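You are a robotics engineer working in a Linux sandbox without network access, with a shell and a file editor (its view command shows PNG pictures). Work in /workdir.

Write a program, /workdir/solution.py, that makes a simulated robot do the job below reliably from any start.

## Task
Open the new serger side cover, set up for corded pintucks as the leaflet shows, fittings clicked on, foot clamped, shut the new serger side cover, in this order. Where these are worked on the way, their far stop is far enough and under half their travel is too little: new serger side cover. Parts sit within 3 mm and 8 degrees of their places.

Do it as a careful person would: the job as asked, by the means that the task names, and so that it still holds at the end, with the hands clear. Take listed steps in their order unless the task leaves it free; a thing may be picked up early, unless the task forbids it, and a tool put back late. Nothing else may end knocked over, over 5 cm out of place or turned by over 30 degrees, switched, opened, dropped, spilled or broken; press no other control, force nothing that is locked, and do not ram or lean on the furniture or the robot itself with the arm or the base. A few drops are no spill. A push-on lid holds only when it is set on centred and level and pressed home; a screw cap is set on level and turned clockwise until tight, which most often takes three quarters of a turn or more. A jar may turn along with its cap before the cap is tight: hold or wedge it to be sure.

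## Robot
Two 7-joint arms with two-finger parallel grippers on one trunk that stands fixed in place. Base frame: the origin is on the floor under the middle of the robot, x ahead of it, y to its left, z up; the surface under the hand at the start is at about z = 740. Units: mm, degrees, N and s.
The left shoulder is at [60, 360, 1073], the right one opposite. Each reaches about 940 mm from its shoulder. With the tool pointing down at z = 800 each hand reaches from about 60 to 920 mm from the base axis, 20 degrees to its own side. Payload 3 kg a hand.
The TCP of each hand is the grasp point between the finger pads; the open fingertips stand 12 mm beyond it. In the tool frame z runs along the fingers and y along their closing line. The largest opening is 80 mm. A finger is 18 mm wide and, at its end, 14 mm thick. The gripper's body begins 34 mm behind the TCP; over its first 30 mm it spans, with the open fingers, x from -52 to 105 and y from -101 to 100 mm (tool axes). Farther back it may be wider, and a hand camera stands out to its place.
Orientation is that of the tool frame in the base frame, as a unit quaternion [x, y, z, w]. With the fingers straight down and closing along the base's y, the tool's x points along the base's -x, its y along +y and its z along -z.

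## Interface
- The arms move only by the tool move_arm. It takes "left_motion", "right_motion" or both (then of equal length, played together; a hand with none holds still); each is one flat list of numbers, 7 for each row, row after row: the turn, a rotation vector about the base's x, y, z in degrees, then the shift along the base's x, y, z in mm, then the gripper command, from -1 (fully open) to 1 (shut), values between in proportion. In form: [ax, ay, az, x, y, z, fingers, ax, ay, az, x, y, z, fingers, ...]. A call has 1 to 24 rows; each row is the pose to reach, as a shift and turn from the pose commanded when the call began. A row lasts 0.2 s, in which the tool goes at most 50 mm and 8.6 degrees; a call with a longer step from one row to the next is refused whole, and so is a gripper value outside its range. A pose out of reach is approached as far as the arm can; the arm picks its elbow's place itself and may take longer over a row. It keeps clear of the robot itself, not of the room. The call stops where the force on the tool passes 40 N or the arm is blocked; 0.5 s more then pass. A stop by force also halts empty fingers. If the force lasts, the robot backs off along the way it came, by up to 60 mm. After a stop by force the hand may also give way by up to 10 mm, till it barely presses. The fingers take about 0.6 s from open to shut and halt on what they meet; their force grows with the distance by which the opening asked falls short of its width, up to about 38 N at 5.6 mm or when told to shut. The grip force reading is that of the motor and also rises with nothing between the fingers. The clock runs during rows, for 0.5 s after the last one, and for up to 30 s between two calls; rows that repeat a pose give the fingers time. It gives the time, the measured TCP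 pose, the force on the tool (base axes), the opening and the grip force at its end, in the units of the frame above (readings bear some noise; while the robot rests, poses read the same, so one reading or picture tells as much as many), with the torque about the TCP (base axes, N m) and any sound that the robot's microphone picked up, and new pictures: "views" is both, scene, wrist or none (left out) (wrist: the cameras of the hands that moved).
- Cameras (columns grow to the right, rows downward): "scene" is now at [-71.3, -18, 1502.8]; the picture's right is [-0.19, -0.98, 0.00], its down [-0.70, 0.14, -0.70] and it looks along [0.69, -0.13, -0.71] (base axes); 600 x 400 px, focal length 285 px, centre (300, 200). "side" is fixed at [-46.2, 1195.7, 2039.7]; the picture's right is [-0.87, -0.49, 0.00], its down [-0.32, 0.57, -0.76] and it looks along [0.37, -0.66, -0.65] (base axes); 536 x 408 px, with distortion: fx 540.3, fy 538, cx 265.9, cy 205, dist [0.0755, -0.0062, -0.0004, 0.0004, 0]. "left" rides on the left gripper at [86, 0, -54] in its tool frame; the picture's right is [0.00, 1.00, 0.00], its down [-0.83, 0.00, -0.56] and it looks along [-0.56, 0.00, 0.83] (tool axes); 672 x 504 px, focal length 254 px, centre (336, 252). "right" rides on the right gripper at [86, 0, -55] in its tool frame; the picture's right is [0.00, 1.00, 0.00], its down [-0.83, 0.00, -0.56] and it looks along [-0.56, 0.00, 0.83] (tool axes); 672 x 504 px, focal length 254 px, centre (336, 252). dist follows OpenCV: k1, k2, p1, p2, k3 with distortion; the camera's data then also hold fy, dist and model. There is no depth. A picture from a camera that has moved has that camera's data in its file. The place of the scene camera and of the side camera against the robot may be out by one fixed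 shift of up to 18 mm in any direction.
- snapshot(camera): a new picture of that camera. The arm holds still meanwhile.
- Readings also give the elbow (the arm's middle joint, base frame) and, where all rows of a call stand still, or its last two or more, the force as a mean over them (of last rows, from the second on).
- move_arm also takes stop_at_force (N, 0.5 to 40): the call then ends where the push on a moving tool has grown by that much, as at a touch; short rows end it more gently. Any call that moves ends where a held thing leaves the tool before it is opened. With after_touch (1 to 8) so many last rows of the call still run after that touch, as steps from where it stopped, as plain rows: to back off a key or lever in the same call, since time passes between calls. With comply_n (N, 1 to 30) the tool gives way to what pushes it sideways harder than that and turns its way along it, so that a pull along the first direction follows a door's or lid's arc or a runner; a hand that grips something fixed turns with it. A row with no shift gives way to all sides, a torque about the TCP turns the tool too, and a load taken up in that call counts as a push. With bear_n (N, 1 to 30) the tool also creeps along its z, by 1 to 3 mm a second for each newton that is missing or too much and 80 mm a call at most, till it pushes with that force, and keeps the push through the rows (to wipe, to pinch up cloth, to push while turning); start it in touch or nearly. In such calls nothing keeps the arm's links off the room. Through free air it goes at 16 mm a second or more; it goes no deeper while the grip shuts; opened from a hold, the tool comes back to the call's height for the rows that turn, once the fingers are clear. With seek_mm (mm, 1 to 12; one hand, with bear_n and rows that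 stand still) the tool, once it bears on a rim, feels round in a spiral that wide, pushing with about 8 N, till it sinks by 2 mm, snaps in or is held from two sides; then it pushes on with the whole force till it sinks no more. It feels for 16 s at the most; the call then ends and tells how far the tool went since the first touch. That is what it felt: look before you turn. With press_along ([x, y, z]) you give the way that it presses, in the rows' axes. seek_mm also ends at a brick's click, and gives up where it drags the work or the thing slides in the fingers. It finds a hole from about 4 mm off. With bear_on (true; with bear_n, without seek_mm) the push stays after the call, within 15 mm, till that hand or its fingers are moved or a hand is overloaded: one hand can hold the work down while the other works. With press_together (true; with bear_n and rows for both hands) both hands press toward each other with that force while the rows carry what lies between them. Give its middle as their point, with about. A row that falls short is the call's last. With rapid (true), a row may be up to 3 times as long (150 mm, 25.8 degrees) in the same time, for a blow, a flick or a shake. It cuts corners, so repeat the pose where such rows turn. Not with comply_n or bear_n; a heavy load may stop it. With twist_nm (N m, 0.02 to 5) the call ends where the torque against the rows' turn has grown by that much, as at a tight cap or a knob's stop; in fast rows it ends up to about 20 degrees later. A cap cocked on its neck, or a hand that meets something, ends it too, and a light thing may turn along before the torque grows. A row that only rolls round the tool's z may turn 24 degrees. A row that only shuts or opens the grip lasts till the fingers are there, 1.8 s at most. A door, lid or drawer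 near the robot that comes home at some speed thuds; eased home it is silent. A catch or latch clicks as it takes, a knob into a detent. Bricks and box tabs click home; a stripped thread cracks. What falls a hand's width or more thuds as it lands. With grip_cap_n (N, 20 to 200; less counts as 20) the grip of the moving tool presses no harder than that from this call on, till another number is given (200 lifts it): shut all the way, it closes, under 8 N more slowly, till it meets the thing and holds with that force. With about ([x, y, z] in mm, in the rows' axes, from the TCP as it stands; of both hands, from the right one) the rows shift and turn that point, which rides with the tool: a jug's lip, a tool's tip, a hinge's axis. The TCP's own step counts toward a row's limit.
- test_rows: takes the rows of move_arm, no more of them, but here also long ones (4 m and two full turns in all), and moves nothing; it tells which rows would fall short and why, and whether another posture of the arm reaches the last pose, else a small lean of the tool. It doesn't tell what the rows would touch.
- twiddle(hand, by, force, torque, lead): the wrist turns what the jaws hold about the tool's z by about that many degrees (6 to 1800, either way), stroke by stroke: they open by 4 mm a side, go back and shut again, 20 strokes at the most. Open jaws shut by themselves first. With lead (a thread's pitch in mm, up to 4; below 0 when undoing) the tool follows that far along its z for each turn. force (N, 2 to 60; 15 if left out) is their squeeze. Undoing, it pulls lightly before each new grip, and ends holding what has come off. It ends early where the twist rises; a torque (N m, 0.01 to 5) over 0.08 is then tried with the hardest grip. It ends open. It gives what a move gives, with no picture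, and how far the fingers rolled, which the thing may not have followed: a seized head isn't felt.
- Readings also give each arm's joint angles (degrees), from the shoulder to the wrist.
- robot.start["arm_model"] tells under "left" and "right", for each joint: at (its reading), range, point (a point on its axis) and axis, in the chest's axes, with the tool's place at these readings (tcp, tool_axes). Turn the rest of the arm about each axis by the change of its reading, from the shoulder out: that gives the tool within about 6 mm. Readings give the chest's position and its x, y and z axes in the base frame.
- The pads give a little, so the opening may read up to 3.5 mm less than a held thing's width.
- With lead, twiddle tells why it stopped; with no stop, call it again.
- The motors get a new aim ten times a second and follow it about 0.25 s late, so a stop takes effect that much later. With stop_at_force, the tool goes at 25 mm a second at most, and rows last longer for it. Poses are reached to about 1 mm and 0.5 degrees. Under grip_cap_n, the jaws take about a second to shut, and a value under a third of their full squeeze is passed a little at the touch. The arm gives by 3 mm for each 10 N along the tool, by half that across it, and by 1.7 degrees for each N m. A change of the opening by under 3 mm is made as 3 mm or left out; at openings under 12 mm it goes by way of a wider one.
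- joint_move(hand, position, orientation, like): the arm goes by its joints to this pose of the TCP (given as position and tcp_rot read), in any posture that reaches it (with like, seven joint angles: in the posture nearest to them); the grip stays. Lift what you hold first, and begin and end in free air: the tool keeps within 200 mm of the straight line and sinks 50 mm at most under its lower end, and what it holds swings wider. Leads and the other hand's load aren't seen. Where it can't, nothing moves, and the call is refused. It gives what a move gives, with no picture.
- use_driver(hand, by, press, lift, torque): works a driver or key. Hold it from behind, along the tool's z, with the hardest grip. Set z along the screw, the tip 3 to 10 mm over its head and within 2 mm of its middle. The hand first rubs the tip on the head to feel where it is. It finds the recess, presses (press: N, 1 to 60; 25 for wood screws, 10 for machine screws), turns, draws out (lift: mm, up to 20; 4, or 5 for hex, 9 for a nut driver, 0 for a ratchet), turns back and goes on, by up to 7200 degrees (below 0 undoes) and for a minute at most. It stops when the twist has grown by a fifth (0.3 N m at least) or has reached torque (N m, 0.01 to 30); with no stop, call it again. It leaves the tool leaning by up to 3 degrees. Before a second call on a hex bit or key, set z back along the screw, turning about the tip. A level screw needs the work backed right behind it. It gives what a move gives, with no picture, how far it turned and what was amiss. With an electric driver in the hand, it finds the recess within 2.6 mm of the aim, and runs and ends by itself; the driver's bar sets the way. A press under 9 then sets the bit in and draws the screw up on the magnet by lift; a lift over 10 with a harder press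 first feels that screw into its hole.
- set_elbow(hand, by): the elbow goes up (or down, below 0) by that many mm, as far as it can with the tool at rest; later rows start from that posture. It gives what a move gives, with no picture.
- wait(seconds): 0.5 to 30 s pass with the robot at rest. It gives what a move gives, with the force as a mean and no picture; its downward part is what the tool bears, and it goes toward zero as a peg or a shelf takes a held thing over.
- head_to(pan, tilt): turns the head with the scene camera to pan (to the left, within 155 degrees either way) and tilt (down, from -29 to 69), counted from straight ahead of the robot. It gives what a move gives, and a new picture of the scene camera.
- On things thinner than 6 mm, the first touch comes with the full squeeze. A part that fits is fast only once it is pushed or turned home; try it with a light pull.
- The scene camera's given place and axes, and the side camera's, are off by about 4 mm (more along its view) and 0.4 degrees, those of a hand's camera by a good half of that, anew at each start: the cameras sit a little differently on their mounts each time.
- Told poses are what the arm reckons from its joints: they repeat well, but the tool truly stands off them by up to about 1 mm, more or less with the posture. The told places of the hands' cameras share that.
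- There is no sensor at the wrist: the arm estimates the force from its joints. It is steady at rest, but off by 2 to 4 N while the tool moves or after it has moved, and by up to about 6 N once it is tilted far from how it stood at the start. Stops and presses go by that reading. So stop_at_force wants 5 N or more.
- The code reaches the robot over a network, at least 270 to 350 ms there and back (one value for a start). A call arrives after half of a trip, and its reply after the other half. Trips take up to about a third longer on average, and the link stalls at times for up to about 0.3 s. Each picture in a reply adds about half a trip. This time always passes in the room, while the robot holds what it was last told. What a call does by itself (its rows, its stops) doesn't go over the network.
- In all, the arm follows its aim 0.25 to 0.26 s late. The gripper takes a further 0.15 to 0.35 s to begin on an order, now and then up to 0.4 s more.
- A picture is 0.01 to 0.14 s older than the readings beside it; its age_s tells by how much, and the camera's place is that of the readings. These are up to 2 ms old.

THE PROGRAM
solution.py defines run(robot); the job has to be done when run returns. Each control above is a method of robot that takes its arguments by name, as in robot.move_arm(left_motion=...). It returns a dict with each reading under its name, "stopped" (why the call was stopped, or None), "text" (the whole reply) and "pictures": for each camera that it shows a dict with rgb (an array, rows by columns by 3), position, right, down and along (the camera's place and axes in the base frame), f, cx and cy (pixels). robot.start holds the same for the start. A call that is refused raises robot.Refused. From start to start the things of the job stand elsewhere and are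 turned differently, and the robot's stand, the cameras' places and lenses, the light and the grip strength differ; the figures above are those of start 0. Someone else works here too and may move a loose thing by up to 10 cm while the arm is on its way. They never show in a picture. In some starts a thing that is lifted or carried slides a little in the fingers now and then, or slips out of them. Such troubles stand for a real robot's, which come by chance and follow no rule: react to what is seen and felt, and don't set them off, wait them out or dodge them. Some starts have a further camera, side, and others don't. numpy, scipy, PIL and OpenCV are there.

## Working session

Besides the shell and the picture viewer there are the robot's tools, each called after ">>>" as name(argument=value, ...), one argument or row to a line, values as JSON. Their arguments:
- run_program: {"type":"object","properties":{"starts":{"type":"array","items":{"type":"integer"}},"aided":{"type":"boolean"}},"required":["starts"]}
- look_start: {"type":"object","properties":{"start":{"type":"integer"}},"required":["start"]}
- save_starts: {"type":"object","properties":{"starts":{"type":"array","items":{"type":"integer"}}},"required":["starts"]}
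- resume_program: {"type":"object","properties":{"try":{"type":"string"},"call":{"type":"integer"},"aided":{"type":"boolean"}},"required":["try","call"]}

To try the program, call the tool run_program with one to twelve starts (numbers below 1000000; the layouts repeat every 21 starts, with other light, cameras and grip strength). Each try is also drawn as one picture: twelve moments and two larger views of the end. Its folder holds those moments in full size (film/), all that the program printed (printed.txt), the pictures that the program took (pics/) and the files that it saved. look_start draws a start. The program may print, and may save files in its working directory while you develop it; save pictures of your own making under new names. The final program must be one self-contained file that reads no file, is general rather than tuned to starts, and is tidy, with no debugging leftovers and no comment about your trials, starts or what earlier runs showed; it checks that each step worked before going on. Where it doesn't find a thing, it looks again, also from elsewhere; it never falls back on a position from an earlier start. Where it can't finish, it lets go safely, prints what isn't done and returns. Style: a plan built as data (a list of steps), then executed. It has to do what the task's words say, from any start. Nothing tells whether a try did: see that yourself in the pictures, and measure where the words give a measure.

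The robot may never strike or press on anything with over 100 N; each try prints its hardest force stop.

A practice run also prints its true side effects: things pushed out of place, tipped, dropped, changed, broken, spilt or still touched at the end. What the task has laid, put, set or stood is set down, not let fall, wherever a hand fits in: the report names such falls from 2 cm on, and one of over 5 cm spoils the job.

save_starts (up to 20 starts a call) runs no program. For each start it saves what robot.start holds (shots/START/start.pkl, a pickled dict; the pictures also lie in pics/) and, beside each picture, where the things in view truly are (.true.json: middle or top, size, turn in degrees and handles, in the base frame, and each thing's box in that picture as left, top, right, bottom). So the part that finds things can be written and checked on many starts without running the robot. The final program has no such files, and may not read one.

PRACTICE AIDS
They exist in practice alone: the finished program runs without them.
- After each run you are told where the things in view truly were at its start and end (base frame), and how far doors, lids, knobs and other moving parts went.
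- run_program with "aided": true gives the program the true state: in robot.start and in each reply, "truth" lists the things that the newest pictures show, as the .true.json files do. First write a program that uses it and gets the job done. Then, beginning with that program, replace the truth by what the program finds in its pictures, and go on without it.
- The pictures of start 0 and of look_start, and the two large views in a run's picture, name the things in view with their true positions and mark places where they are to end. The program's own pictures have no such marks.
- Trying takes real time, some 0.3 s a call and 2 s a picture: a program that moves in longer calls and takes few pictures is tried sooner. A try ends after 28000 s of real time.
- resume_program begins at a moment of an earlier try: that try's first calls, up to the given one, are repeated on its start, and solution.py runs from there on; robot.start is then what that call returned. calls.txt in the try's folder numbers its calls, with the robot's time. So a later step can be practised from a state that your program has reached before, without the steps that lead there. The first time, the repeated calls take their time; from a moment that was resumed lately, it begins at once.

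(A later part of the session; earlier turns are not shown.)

```bash
cd /workdir && ls && wc -l src/*.py && cat mk.sh && cat src/j_work.py
```

```text
__pycache__
ba.py
built.py
cal0_left.npy
cal0_right.npy
dev.py
devtail.py
e1.py
e2.py
e3.py
e4.py
e_tmp.py
ed.py
exp
geo.py
lay.py
lg.sh
mk.sh
mont.py
ortho.py
pics
rs.sh
runinfo.sh
runs
shots
solution.py
src
start0
t2.py
t_bar.py
t_bed.py
t_bed2.py
t_bench.py
t_cache.py
t_cal.py
t_choose.py
t_close.py
t_col.py
t_dbg.py
t_dbg2.py
t_drop.py
t_fin.py
t_find.py
t_fit.py
t_fixed.py
t_foot.py
t_hold.py
t_ik.py
t_lay.py
t_lie.py
t_lint.py
t_mach.py
t_mouth.py
t_near.py
t_pl.py
t_place.py
t_plb.py
t_plc.py
t_plv.py
t_run.py
t_self.py
t_shape.py
t_sim.py
t_slips.py
t_stage.py
t_stand.py
t_state.py
t_survey.py
t_tmp.py
t_var.py
v
xlib.py
   161 src/a_math.py
   146 src/b_body.py
   103 src/c_scene.py
   305 src/d_hand.py
   105 src/e_eye.py
   209 src/f_fit.py
    62 src/f_mount.py
   207 src/g_parts.py
   310 src/h_bench.py
   194 src/i_stance.py
   348 src/j_work.py
   307 src/k_job.py
  2457 total
#!/bin/bash
cd /workdir; if [ "$1" = final ]; then cat src/*.py > solution.py; else cat src/*.py devtail.py > solution.py; fi; python -m py_compile solution.py && python -m pyflakes solution.py 2>/dev/null | head; wc -l solution.py


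# ---------------------------------------------------------------- the moves that the steps are made of

OUTLOOKS = {
    "left": [(430, 330, 1220, -10, 8), (380, 90, 1200, 15, 22), (620, 230, 1220, 20, -20), (620, 440, 1200, -60, 10),
             (680, 300, 1200, -105, -8)],
    "right": [(430, -450, 1220, 5, 8), (380, -190, 1200, -5, 22), (660, -380, 1220, -30, -20),
              (560, -750, 1200, -20, 10), (620, -620, 1200, 60, 10), (700, -500, 1200, 105, -8)]}
AIMS = [(35, 0, 55), (35, 0, 110), (-50, 0, 140)]
NOOKS = [(-90, -250, TABLE), (-165, -100, TABLE), (0, -350, TABLE), (110, -385, TABLE), (225, -270, TABLE),
         (170, -110, TABLE), (20, -130, BED), (-70, -70, BED), (120, -230, DECK), (0, 110, TABLE)]


def way_in(stance):
    """Where a loaded hand begins to take a stance, and the poses from there on."""
    first, *rest = (stance.pose.shifted(by) for by in reversed(stance.loaded))
    return first, [*rest, stance.pose]


class Hold:
    """A part in a hand, how it lies in the tool's frame, and the stances in which it could be put back."""

    def __init__(self, hand, part, meant, *back):
        """The pads have centred the part, even if the tool is not quite where it was meant to be."""
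        self.hand, self.part, self.gap, self.back = hand, part, hand.gap, back
        self.settle((hand.pose.inverse() @ part.pose).shifted(-hand.pose.local(meant.p)[1] * Y))
        part.unplace()

    def settle(self, pose):
        self.pose, self.hand.load = pose, carried(self.part.kind.balls, pose)

    def is_lost(self):
        return self.hand.load is NO_LOAD or self.hand.gap < min(self.gap / 2, 7)

    def grasp(self):
        tool = self.pose.inverse()
        return Grasp(tool.R, tool.at(PAD_MIDDLE), self.gap)

    def tool_for(self, leave):
        """The tool's pose that brings the part where a stance lets it go, as it lies in the fingers now."""
        return leave.pose @ leave.grasp.inverse() @ self.pose.inverse()

    def check(self):
        """Looks at the part in the fingers, and follows up any slide; they hide too much of the smallest parts."""
        if self.is_lost():
            raise Trouble(f"the {self.part.name} has slipped out of the fingers")
        if self.part.kind in (FOOT, GUIDE):
            return
        view, tool, shape = self.hand.look(), self.hand.pose, self.part.kind.shape
        still, _ = best_fit([view], shape, [tool @ self.pose], (0.4, 0.4, 0.4, 0.2, 0.2, 0.2), reaches=(3, 2))
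        starts = [tool @ Pose((0, 0, 0), turn(Y, lean)) @ self.pose for lean in (0, -6, 6)]
        slides = [*np.outer((0, -4, -8, -16, -30), Z), *np.outer((4, 8, 13, 19, 30), tool.R[:, 2])]
        score, pose = best_fit([view], shape, [start.shifted(by) for start in starts for by in slides],
                               (2, 0.5, 2, 0.5, 3, 0.5), axes=tool.R, reaches=(6, 4, 2, 2))
        if score > max(still + 0.2, SURE):
            self.settle(tool.inverse() @ pose)
        if self.part.kind is BAR and (tool @ self.pose).upright:
            self.sight_tip(view)

    def sight_tip(self, view):
        """The stem's sides tell in which direction its tip lies from the camera, and its blunt end how far away."""
        pose = self.hand.pose @ self.pose
        sight = unit((pose.p - view.pose.p) * (1, 1, 0))
        starts = [pose.shifted(by * np.cross(sight, Z)) for by in (0, -2, 2, -4, 4)]
        score, pose = best_fit([view], STEM, starts, (1, 1, 0, 0, 0, 0), reaches=(3, 2, 1.5))
        end = end_of_rod(view, pose.at(45 * Z), pose.p)
        if end is not None and abs(farther := (view.at_height(end, pose.p[2] + 2) - pose.p) @ sight + 3) < 15:
            pose = pose.shifted(farther * sight)
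        if score > SURE:
            self.settle(self.hand.pose.inverse() @ pose)


class Worker:
    """Both hands at the bench."""

    def __init__(self, robot):
        self.rig, self.bench, self.hold, self.first_views, self.whim = Rig(robot), Bench(), None, [], 0.0
        self.left, self.right, self.parts = self.rig.left, self.rig.right, self.bench.parts

    def other(self, hand):
        return self.right if hand is self.left else self.left

    def obstacles(self, hand, *without):
        return self.bench.solids(*without) + [self.other(hand).bulk()]

    def chooser(self):
        return Chooser(self.bench, (self.right, self.left), self.whim)

    def handiest(self, ways):
        """Of some ways by name: the hand whose arm takes one most easily, and the name of that way."""
        def ease(hand, name):
            return max((merit for merit, *_ in hand.postures_for(self.obstacles(hand), ways[name])), default=-np.inf)
        return max(itertools.product((self.left, self.right), ways), key=lambda pair: ease(*pair))

    def try_travel(self, hand, goal, then=()):
        """Parks the other hand, and goes to a pose from which those after it can be reached. False if it can't."""
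        if goal is not hand.home:
            self.park(self.other(hand))
        solids = self.obstacles(hand)
        route = hand.plan(solids, goal, then)
        if route:
            hand.take_route(solids, route)
        return route is not None

    def park(self, hand):
        if np.linalg.norm(hand.pose.p - hand.home.p) > 10 and not self.try_travel(hand, hand.home):
            raise Trouble(f"the {hand.side} hand finds no way back")

    def travel(self, hand, goal, then=()):
        if not self.try_travel(hand, goal, then):
            raise Trouble(f"the {hand.side} hand finds no way")

    def open_to(self, hand, opening):
        """Sets the opening of the empty hand; at its home, if there is no room for that where it is."""
        if opening > hand.gap and clearance(self.obstacles(hand), carried(hand_balls(opening), hand.pose)) < 3:
            self.park(hand)
        if opening != hand.opening:
            hand.grip(opening)

    def look_round(self, shift=0 * Z):
        """Views of the table from above."""
        views = []
        for hand in (self.left, self.right):
            self.open_to(hand, OPEN)
            for *place, azimuth, tilt in OUTLOOKS[hand.side]:
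                if self.try_travel(hand, Pose(place, pointing(azimuth, tilt)).shifted(shift)):
                    views.append(hand.look())
        return views

    def look_at(self, point, size, count):
        """Close views of something at a point, from directions well apart."""
        views, machine = [], self.bench.named(*SERGER_BODY, *COVER_BODY)
        for hand in sorted((self.left, self.right), key=lambda hand: np.linalg.norm(hand.home.p - point)):
            for aim, tilt, roll in itertools.product(AIMS, (0, 30, -30, -60), (-45, 0, 45, -90, 90, -135, 135)):
                pose = placed(pointing(hand.middle + roll * hand.chain.handed, tilt), point, aim + size / 2 * Z)
                eye = pose.at(HAND_CAMERA.p)
                wanted = len(views) < count and all(unit(eye - point) @ unit(view.pose.p - point) < 0.85
                                                    for view in views)
                if wanted and hand.chain.spare(pose) > 0 and unhidden(eye, point + 10 * Z, machine):
                    self.open_to(hand, OPEN)
                    if self.try_travel(hand, pose):
                        views.append(hand.look())
        return views

    def spot(self, part, point, count=2):
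        """Finds a part from close by, round a point. False if it isn't there."""
        views = self.look_at(point, part.kind.size, count)
        if not (part.pose and part.pose.upright and self.bench.measure(part, views, least=0.8) or
                self.bench.find(part, views, around(point, 130, 3), True)):
            part.pose = None
        return part.pose is not None

    def inspect(self, part):
        part.seen = part.middle()
        self.spot(part, part.seen)
        part.located()

    def follow_up(self, hand, part, pose):
        """Measures a part where it should be now: from where the hand is, or else from other sides."""
        part.pose = pose
        if not self.bench.measure(part, [hand.look()]):
            self.inspect(part)

    def review(self, view):
        moved = self.bench.review(view)
        if moved:
            raise Trouble(f"no longer in its place: {', '.join(moved)}")
        return view

    def approach(self, part, take, onward):
        """Brings the empty hand before a part, measuring it anew on the way. Returns the pose to grip it in.

        The arm takes a posture in which it can go on through the onward poses.
        """
        hand, entry, views = take.hand, take.pose.shifted(take.empty), []
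        part.pose = take.place
        self.open_to(hand, take.grasp.opening)
        if any(self.try_travel(hand, entry.shifted(far), [entry, take.pose])
               for far in (take.empty + 40 * Z, 90 * Z, 1.5 * take.empty)):
            views.append(self.review(hand.look()))
        self.travel(hand, entry, [take.pose, *onward])
        views.append(self.review(hand.look()))
        if not self.bench.measure(part, views[-1:]) or not self.bench.measure(part, views, (3, 2, 2)):
            self.inspect(part)
            raise Trouble(f"the {part.name} wasn't seen as expected")
        change = take.place.inverse() @ part.pose
        if max(np.linalg.norm(change.p), np.linalg.norm(rotation_vector(change.R))) > 6:
            raise Trouble(f"the {part.name} has moved")
        pose = part.pose @ take.grasp
        hand.go_exactly(pose.shifted(take.empty), step=10)
        return pose

    @contextlib.contextmanager
    def reaching_in(self, hand, *way_out):
        """However the work inside ends, the hand opens as before and comes out, unless it has taken a part.

        The way out is made of poses, or of shifts from where the hand then is.
        """
        opening = hand.opening
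        try:
            yield
        finally:
            if self.hold is None:
                hand.grip(opening)
                hand.go(*(leg if isinstance(leg, Pose) else hand.aim.shifted(leg)
                          for leg in way_out or [hand.aim.backed(45)]), step=10)

    def close_on(self, hand, what, gap, slack=0.0):
        hand.grip(0)
        if not 0.9 * gap - 2 - slack < hand.gap < 1.1 * gap + 2:
            raise Trouble(f"the fingers have missed the {what}")

    def let_go(self, opening, *way_out):
        hand, part = self.hold.hand, self.hold.part
        part.pose, hand.load, self.hold = hand.pose @ self.hold.pose, NO_LOAD, None
        hand.grip(opening)
        hand.must_go(*way_out, step=10)

    def set_down(self, goal, height=20.0, slack=3.0):
        """Lowers the held part from over its place till it stands. Returns how high it has come to rest."""
        hand = self.hold.hand
        hand.go_exactly(goal.shifted(height * Z), step=10)
        hand.touch(goal.shifted(-slack * Z), 4 if height > 20 else 2)
        return hand.pose.p[2] - goal.p[2]

    def feel_in(self, goal, height):
        """Feels round for the hole that the held part has missed, and lowers it to the goal."""
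        hand = self.hold.hand
        hand.play([hand.aim] * 2, bear_n=10, seek_mm=5, press_along=[0, 0, -1])
        hand.aim = hand.pose
        goal = Pose((*hand.pose.p[:2], goal.p[2]), goal.R)
        if hand.pose.p[2] - goal.p[2] < height - 1.5:
            hand.touch(goal.shifted(-3 * Z))
        return hand.pose.p[2] - goal.p[2]

    def pick(self, part, take):
        hand, pose = take.hand, self.approach(part, take, [take.pose.shifted(by) for by in take.loaded])
        with self.reaching_in(hand, hand.aim):
            if hand.touch(pose, 6, 12) > 3:
                raise Trouble(f"something is in the way to the {part.name}")
            self.close_on(hand, part.name, take.grasp.gap, take.grasp.slack)
            self.hold = Hold(hand, part, pose, take)
        hand.must_go(*[hand.aim.shifted(by) for by in take.loaded], step=12)

    def press_on(self, hand, top):
        """Presses down with the tips of the shut fingers, from just over a pose. True if something has snapped home."""
        hand.go_exactly(top.shifted(5 * Z), step=5)
        with self.reaching_in(hand, top.shifted(25 * Z)):
            hand.touch(top.shifted(-5 * Z), 1, 5)
            return hand.press()

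    def onto_flat(self, leave):
        goal = self.hold.tool_for(leave)
        for by in leave.loaded[:0:-1]:
            leave.hand.must_go(goal.shifted(by), goal.shifted(leave.loaded[0]), step=12)
        self.set_down(goal, min(leave.spot.rise - 3, 15), 4)

    def onto_pin(self, leave):
        goal, rise, slack = self.hold.tool_for(leave), leave.spot.rise, 3 * (leave.spot.offset is ORIGIN)
        height = self.set_down(goal, min(rise - 4, leave.hand.pose.p[2] - goal.p[2]), slack)
        if height > 6 and self.feel_in(goal, height) > 6:
            leave.hand.go(goal.shifted(rise * Z), step=10)
            raise Trouble(f"the {self.hold.part.name} doesn't go down on its pin")

    def into_mast(self, leave):
        """Aims by the mast's mouth, with the camera that has sighted the stem's tip; then tries round that spot."""
        hand, rise = leave.hand, leave.spot.rise
        hand.go_exactly(self.hold.tool_for(leave).shifted((rise - 12) * Z), step=10)
        view, mouth = hand.look(), Pose(leave.place.at(BAR_DEPTH * Z))
        starts = [mouth.shifted(by) for by in (0 * Z, *rings((2.5, 0), count=5))]
        score, seen = best_fit([view], MOUTH, starts, (2, 2, 0, 0, 0, 0), reaches=(3, 2, 1.5))
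        aim = level(*(seen.p - mouth.p) * (score > SURE), heading(mouth.p - view.pose.p))
        for offset in aim.at([0 * Z, *rings((3, 0), count=6), *rings((5.5, 0), count=10)]):
            goal = self.hold.tool_for(leave).shifted(offset)
            if -4 < self.set_down(goal, rise - 12, 7) < 8:
                return
            hand.must_go(goal.shifted(rise * Z), step=10)
            self.hold.check()
        raise Trouble("the thread bar doesn't go into the mast")

    def put(self, leave, snaps=False):
        """Brings the held part to a spot, lets it go there, and measures where it has come to rest."""
        hand, part, ground = leave.hand, self.hold.part, leave.spot.ground[0]
        self.travel(hand, *way_in(leave))
        self.hold.check()
        (self.into_mast if ground == "mast" else self.onto_pin if ground.startswith("pin") else self.onto_flat)(leave)
        snapped = not snaps or hand.press()
        self.let_go(leave.grasp.opening, hand.pose.shifted(leave.empty))
        self.follow_up(hand, part, leave.place)
        if not snapped:
            raise Trouble(f"the {part.name} hasn't snapped on")

    def bring(self, parts, targets, snaps=False):
        """Brings one of the parts to one of the targets, in as many carries as it takes. Returns that part."""
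        for _ in range(8):
            _, part, take, leave = self.chooser().next_leg(parts, targets)
            self.pick(part, take)
            self.put(leave, snaps and leave.spot in targets)
            if leave.spot in targets:
                if not part.is_at(leave.place, 4 if leave.spot.ground[0] != "bed" else 12):
                    raise Trouble(f"the {part.name} doesn't stand where it was put")
                return part
        raise Trouble(f"the {parts[0].name} doesn't get to its place")

    def seek(self, part, views):
        """Looks closely wherever the views suggest that a lost part is, and then where they can't see."""
        for pose in self.bench.candidates(part, views, around(part.seen, 500, 5), True)[:4]:
            self.bench.note(part, pose)
            if self.spot(part, part.middle()):
                return
        nooks = self.bench.serger.at(NOOKS)
        below = vec(*part.seen[:2], min(part.seen[2], self.bench.floor_at(part.seen) + 10))
        for point in [below, *sorted(nooks, key=lambda nook: np.linalg.norm((nook - part.seen)[:2]))]:
            if self.spot(part, point, 1) and self.spot(part, part.middle()):
                return

    def search(self):
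        """Looks the table over again, for what is lost and for whatever that has hit."""
        views = self.look_round()
        for view in views:
            view.compare(min(self.first_views, key=lambda first: np.linalg.norm(first.pose.p - view.pose.p)))
        for part in self.parts.values():
            large = part.kind not in (FOOT, GUIDE, STAND)
            if part.loose and part.pose and large and not self.bench.measure(part, views):
                part.unplace()
        for part in sorted(self.parts.values(), key=lambda part: -part.kind.size):
            if part.pose is None and part.kind is not STAND:
                self.seek(part, views)

    def free_hands(self):
        """Puts down what is held, at the first free place that there is a way to, or else where it was taken from."""
        hold = self.hold
        if hold and hold.is_lost():
            hold.part.seen = hold.hand.pose.at(hold.pose.at(hold.part.kind.shape.middle))
            hold.hand.load, self.hold = NO_LOAD, None
        elif hold:
            stances = itertools.chain(self.chooser().ways_down(hold.hand, hold.part, hold.grasp()), hold.back)
            leave = next((leave for leave in stances if self.try_travel(hold.hand, *way_in(leave))), None)
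            if leave is None:
                raise Trouble(f"there is no place to put the {hold.part.name} down")
            self.put(leave)

    def recover(self):
        """After a trouble: frees the hands, and finds again what has been lost sight of."""
        self.free_hands()
        if self.first_views and any(part.pose is None for part in self.parts.values()):
            self.search()
```

```bash
cd /workdir && cat src/k_job.py
```

```text
# ---------------------------------------------------------------- the steps

FOOT_READY, FOOT_SEAT = level(-64, -70.4, BED, -90), level(-29.6, -70.4, BED, -90)
GUIDE_READY, GUIDE_SEAT = level(-116, -118, BED, -42), level(-74.4, -66.6, 849, -90)
TOE_GRASP = tipped(vec(0, -16, 1.3), 90, 48)


def by_the_tube(guide, tilt, height):
    return guide @ tipped(vec(4, -1, height), 90, tilt)


class Job(Worker):
    """Each step raises Trouble unless it has seen, felt or heard that it worked, and may then be begun anew."""

    def survey(self):
        self.stand_clear()
        views = self.look_round(self.whim * CHANCE.uniform((-20, -20, -10), (20, 20, 0)))
        found = calibrate((self.left, self.right), views)
        self.bench.find_all(views)
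        self.bench.map_clutter(views, found)
        self.first_views, foot, guide = views, self.parts["foot"], self.parts["guide"]
        unseen = [part for part in self.parts.values() if part.pose is None and part.kind is not STAND]
        for part in unseen:
            part.seen = guide.located().middle() if part is foot else self.bench.serger.at((0, -200, TABLE))
            if not (part is foot and self.spot(foot, foot.seen)):
                self.seek(part, views)
        if unseen:
            self.bench.map_clutter(views, found)

    def see_at_plate(self, hand, part):
        """Measures the foot or the guide against the needle plate. Returns its pose on the serger."""
        self.open_to(hand, OPEN)
        self.travel(hand, self.bench.serger @ Pose((-115, -70, 925), pointing(0, 0)))
        view = hand.look()
        self.bench.find_plate(view)
        u, v, z = self.bench.plate.local(part.pose.p)
        starts = [Pose(self.bench.plate.at((u + by, v, BED if z > BED - 2.5 else z)), part.pose.R)
                  for by in (0, -3, 3, -7)]
        score, pose = best_fit([view], part.kind.shape, starts, (3, 3, 0, 0, 0, 4), reaches=(6, 4, 2, 1.5))
        if score < 0.55:
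            self.inspect(part)
            raise Trouble(f"the {part.name} isn't where it was put")
        turned, part.pose = wrapped(pose.yaw - part.pose.yaw), pose
        if abs(turned) > 90:
            raise Trouble(f"the {part.name} lies the wrong way round")
        return self.bench.plate.inverse() @ pose

    def lay(self, name, place):
        """Lays the foot or the guide ready on the bed, unless it lies there about as it should."""
        part, place = self.parts[name], self.bench.serger @ place
        if part.pose is None or not part.is_at(place, 40):
            self.inspect(part)
        if not part.is_at(place, 12, 15):
            self.bring([part], [Spot([place], ("bed", "cover top"), 12)])
        if not part.is_at(place, 12, 15):
            raise Trouble(f"the {name} has turned as it was laid down")

    def cover_grasp(self, angle):
        handle = self.bench.cover_frame(angle).at((-29.5, 5.5, 83))
        return placed(pointing(self.bench.serger.yaw + 90, angle / 5 - 80), handle, (7, 0, 8))

    def swing_cover(self, angle):
        hand, start, heard = self.left, self.bench.cover, len(self.rig.sounds)
        arc = [self.cover_grasp(a) for a in np.linspace(start, angle + 3, int(abs(angle - start) / 2) + 2)]
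        self.open_to(hand, 56)
        self.travel(hand, arc[0].backed(45), arc)
        with self.reaching_in(hand):
            hand.touch(arc[0], 5, 12)
            self.close_on(hand, "cover's handle", 40)
            hand.play(arc[1:] + arc[-1:])
            for beyond in range(1, -11, -2) if angle == 0 else ():
                if self.rig.heard(heard) or not hand.go(self.cover_grasp(beyond), step=1.5):
                    break
            self.bench.cover = float(min(np.arange(0, COVER_TRAVEL + 1),
                                         key=lambda a: np.linalg.norm(self.cover_grasp(a).p - hand.pose.p)))
            if hand.gap < 30 or abs(self.bench.cover - angle) > 4 or angle == 0 and not self.rig.heard(heard):
                raise Trouble("the cover hasn't come along")
        self.bench.cover = angle

    @contextlib.contextmanager
    def by_the_toe(self, hand, pose):
        """Grips the foot's toe just over the plate, from the tool's pose for that. Gives the lift to slide it with."""
        back = self.bench.serger.R @ vec(-25, 0, 15)
        self.open_to(hand, 30)
        self.travel(hand, pose.shifted(back), [pose])
        hand.go_exactly(pose.shifted(4 * Z), step=8)
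        hand.touch(pose.shifted(-4 * Z), 1)
        lift = (hand.pose.p[2] - pose.p[2] + 0.3) * Z
        with self.reaching_in(hand, back):
            hand.go_exactly(pose.shifted(lift))
            self.close_on(hand, "foot", 18)
            try:
                yield lift + 0.4 * Z
            finally:
                moved = hand.pose @ TOE_GRASP.inverse()
                self.parts["foot"].pose = level(*moved.p[:2], BED, moved.yaw)

    def toe_hand(self):
        return self.handiest({"slide": [self.bench.serger @ place @ TOE_GRASP for place in (FOOT_READY, FOOT_SEAT)]})[0]

    def slide_foot(self):
        hand, foot, serger = self.toe_hand(), self.parts["foot"], self.bench.serger
        if not foot.is_at(serger @ FOOT_SEAT, 25):
            self.lay("foot", FOOT_READY)
        self.see_at_plate(hand, foot)
        pose, goal = foot.pose @ TOE_GRASP, self.bench.plate @ FOOT_SEAT @ TOE_GRASP
        for _ in range(4):
            with self.by_the_toe(hand, pose) as lift:
                if (np.abs((goal.p - pose.p) @ serger.R[:, :2]) > (22, 3)).any():
                    hand.go_exactly(goal.shifted(lift - 20 * serger.R[:, 0]), step=2, stop_at_force=15)
                hand.go_exactly(goal.shifted(lift), step=1.5, stop_at_force=15)
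            seen = self.see_at_plate(hand, foot)
            error = FOOT_SEAT.p - seen.p
            if (np.abs(error[:2]) < (0.8, 1.1)).all() and abs(seen.yaw - FOOT_SEAT.yaw) < 2.5:
                return
            pose, goal = goal, goal.shifted(serger.R @ (error * (1, 1, 0)))
        raise Trouble("the foot doesn't come to its place under the presser bar")

    def lever_push(self, angle, lift=0.0):
        u, _, z = Pose(LEVER_PIVOT, turn(Y, -angle)).at((-23, 0, 0))
        return self.bench.serger @ tipped(vec(u - 10, 37.2, z + 8 + lift), -90, -78)

    def clamp_foot(self):
        hand, aside = self.left, 35 * self.bench.serger.R[:, 1]
        self.open_to(hand, 0)
        self.travel(hand, self.lever_push(0, 12).shifted(aside), [self.lever_push(0), self.lever_push(60)])
        hand.go_exactly(self.lever_push(0, 6), step=6, stop_at_force=9)
        heard = len(self.rig.sounds)
        with self.reaching_in(hand, self.lever_push(45, 6), self.lever_push(45, 8).shifted(aside)):
            hand.play([self.lever_push(angle) for angle in range(0, 41, 3)])
            for angle in range(45, 90, 6):
                clicked = self.rig.heard(heard)
                if not hand.go(self.lever_push(angle), step=1.3) or clicked:
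                    break
        if not self.rig.heard(heard):
            raise Trouble("the lever hasn't clicked down")

    def try_foot(self):
        """Tries the foot with a light pull and push, which also draws its pin into the notch from just beside it."""
        hand, foot = self.toe_hand(), self.parts["foot"]
        error = FOOT_SEAT.p[0] - self.see_at_plate(hand, foot).p[0]
        onward = math.copysign(1, error) * self.bench.serger.R[:, 0]
        with self.by_the_toe(hand, foot.pose @ TOE_GRASP):
            start, reached = hand.aim, []
            for by in (3, -2, 3):
                hand.go(start.shifted((abs(error) + by) * onward), step=1)
                reached.append(hand.pose.p @ onward)
            hand.go(start.shifted(abs(error) * onward), step=1)
        if np.ptp(reached) > 2.2 or (np.abs(self.see_at_plate(hand, foot).p - FOOT_SEAT.p)[:2] > (0.9, 1.8)).any():
            raise Trouble("the foot isn't held")
        foot.loose = False

    def drop_in_guide(self, hand, tilt):
        """Takes the guide by its tube, the only grip that has room at the pocket, and lowers it in."""
        guide, seat = self.parts["guide"], self.bench.plate @ GUIDE_SEAT
        pose = by_the_tube(guide.pose, tilt, 6)
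        self.open_to(hand, 14)
        self.travel(hand, pose.shifted(25 * Z), [pose, by_the_tube(seat, tilt, 16), by_the_tube(seat, tilt, 6)])
        hand.go_exactly(pose.shifted(12 * Z), step=8)
        hand.must_go(pose.shifted(3 * Z), step=4)
        hand.touch(pose.shifted(-4 * Z), 0.7, 5)
        height = 6.6 + hand.pose.p[2] - pose.p[2]
        with self.reaching_in(hand, pose.shifted(25 * Z)):
            if abs(height - 6.4) > 2.5:
                raise Trouble("the fingers don't come down beside the guide's tube")
            hand.go(by_the_tube(guide.pose, tilt, height))
            self.close_on(hand, "guide", 9.5)
            self.hold = Hold(hand, guide, pose)
        goal = by_the_tube(seat, tilt, height)
        hand.must_go(hand.aim.shifted(4 * Z), goal.shifted(10 * Z), step=9)
        for offset in ((0, 0), (-1.2, 0), (1.2, 0), (0, 1.2), (0, -1.2), (-2.4, 0), (2.4, 0)):
            if self.set_down(goal.shifted(seat.R @ vec(*offset[::-1], 0)), 7) < 3.5:
                break
        self.let_go(15, hand.pose.shifted(22 * Z))

    def seat_guide(self):
        guide, serger = self.parts["guide"], self.bench.serger
        hand, tilt = self.handiest({tilt: [by_the_tube(serger @ place, tilt, 10) for place in (GUIDE_READY, GUIDE_SEAT)]
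                                    for tilt in (40, -53)})
        if not guide.is_at(serger @ GUIDE_SEAT, 8, 90):
            self.lay("guide", GUIDE_READY)
        in_pocket = np.linalg.norm((self.see_at_plate(hand, guide).p - GUIDE_SEAT.p)[:2]) < 4
        if not in_pocket:
            self.drop_in_guide(hand, tilt)
        hand.grip(0)
        top = tipped(guide.pose.at((4, 0, 15.3)), serger.yaw, tilt)
        if in_pocket:
            self.travel(hand, top.shifted(20 * Z), [top])
        if not self.press_on(hand, top):
            raise Trouble("the guide hasn't snapped in")
        guide.pose, guide.loose = self.bench.plate @ GUIDE_SEAT, False

    def mount(self, names, pin, height, snaps=False):
        """Puts one of the named parts on a pin. A holder may slide down the last bit, where no hand fits in."""
        parts, seat = [self.parts[name] for name in names if self.parts[name].loose], self.bench.seat(pin, height)
        seats = [seat] + [seat.raised(8), seat.raised(17)] * (parts[0].kind is HOLDER)
        there = [part for part in parts if not snaps and part.is_at(seat.poses[0], 4)]
        (there[0] if there else self.bring(parts, seats, snaps)).loose = False

    def in_mast(self, angle, rise, cost):
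        return Spot([self.bench.serger @ level(*MAST, MAST_TOP - BAR_DEPTH, 90 + angle)], ("mast",), rise, cost)

    def raise_bar(self):
        masts = [self.in_mast(angle, BAR_DEPTH + 20, 0.03 * abs(angle)) for angle in range(-180, 180, 20)]
        if not self.parts["bar"].is_at(masts[0].poses[0], 4):
            self.bring([self.parts["bar"]], masts)

    def bar_askew(self):
        return wrapped(self.parts["bar"].located().pose.yaw - self.bench.serger.yaw - 90)

    def turn_bar(self):
        bar = self.parts["bar"]
        self.raise_bar()
        for _ in range(6):
            self.inspect(bar)
            if abs(self.bar_askew()) < 3:
                return
            masts = [self.in_mast(share * self.bar_askew(), 0, 6 * share) for share in (0, 0.3, 0.55, 0.75)]
            _, _, take, leave = self.chooser().next_leg([bar], masts)
            hand, angle = take.hand, wrapped(leave.place.yaw - bar.pose.yaw)
            arc = [spun(take.pose, part, bar.pose.p) for part in np.linspace(0, angle, int(abs(angle) / 4) + 2)]
            while len(arc) > 3 and hand.arm_room(self.bench.solids(), arc) < 0:
                del arc[-2:]
            pose = self.approach(bar, take, arc)
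            arc = [pose @ take.pose.inverse() @ turned for turned in arc]
            with self.reaching_in(hand, take.empty):
                hand.touch(pose, 6, 12)
                self.close_on(hand, "thread bar", take.grasp.gap)
                hand.play(arc + arc[-1:])
                bar.pose = spun(bar.pose, heading(hand.pose.R[:, 2]) - heading(pose.R[:, 2]), bar.pose.p)
        raise Trouble("the thread bar doesn't come round")

    def click_bar(self):
        hand, bar = self.right, self.parts["bar"]
        if bar.loose:
            crown = bar.located().pose.at((0, 0, 177))
            tops = (tipped(crown, azimuth, tilt)
                    for tilt in (-50, -65, -35) for azimuth in self.bench.serger.yaw + vec(0, 20, 40, -20))
            self.open_to(hand, 0)
            top = next((top for top in tops if self.try_travel(hand, top.shifted(25 * Z), [top])), None)
            if top is None or not self.press_on(hand, top):
                self.turn_bar()
                raise Trouble("the thread bar hasn't snapped in")
            bar.loose = False
        self.inspect(bar)
        if abs(self.bar_askew()) > 7:
            raise Trouble("the thread bar has snapped in askew")

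    def stand_clear(self):
        for hand in (self.left, self.right):
            self.park(hand)


# ---------------------------------------------------------------- the plan

HOLDERS = ("holder 1", "holder 2", "holder 3")
PLAN = [
    ("look the table over", Job.survey),
    ("lay the foot ready on the needle plate", Job.lay, "foot", FOOT_READY),
    ("lay the guide ready on the bed", Job.lay, "guide", GUIDE_READY),
    ("open the side cover", Job.swing_cover, COVER_TRAVEL),
    ("slide the foot under the presser bar", Job.slide_foot),
    ("clamp the foot with the lever", Job.clamp_foot),
    ("try the foot with a light pull", Job.try_foot),
    ("click the guide into its pocket", Job.seat_guide),
    ("put a cone holder on the middle pin", Job.mount, HOLDERS, 1, DECK),
    ("put a cone holder on the left pin", Job.mount, HOLDERS, 0, DECK),
    ("put a cone holder on the right pin", Job.mount, HOLDERS, 2, DECK),
    ("put the yellow cone on the middle pin", Job.mount, ["yellow cone"], 1, DECK + 4),
    ("put the orange cone on the left pin", Job.mount, ["orange cone"], 0, DECK + 4),
    ("put the blue cone on the right pin", Job.mount, ["blue cone"], 2, DECK + 4),
    ("put the cord reel on the front pin", Job.mount, ["reel"], 3, DECK),
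    ("click the cap on over the reel", Job.mount, ["cap"], 3, DECK + 36, True),
    ("stand the thread bar in the mast", Job.raise_bar),
    ("turn the bar's long arm to the left", Job.turn_bar),
    ("click the bar home", Job.click_bar),
    ("shut the side cover", Job.swing_cover, 0.0),
    ("take the hands clear", Job.stand_clear)]
TRIES = 8


def carry_out(job, title, action, *arguments):
    """Does one step, beginning anew after each trouble. False if it can't be done."""
    for attempt in range(TRIES):
        try:
            job.whim = min(attempt, 3.0)
            if attempt:
                job.recover()
            action(job, *arguments)
            print(f"done: {title}")
            return True
        except Exception as trouble:
            print(f"trouble: {title}: {trouble}")
    return False


def run(robot):
    job = Job(robot)
    for number, step in enumerate(PLAN):
        if not carry_out(job, *step):
            for action in (job.free_hands, job.stand_clear):
                    action()
            print("not done:", "; ".join(title for title, *_ in PLAN[number:]))
            return
```

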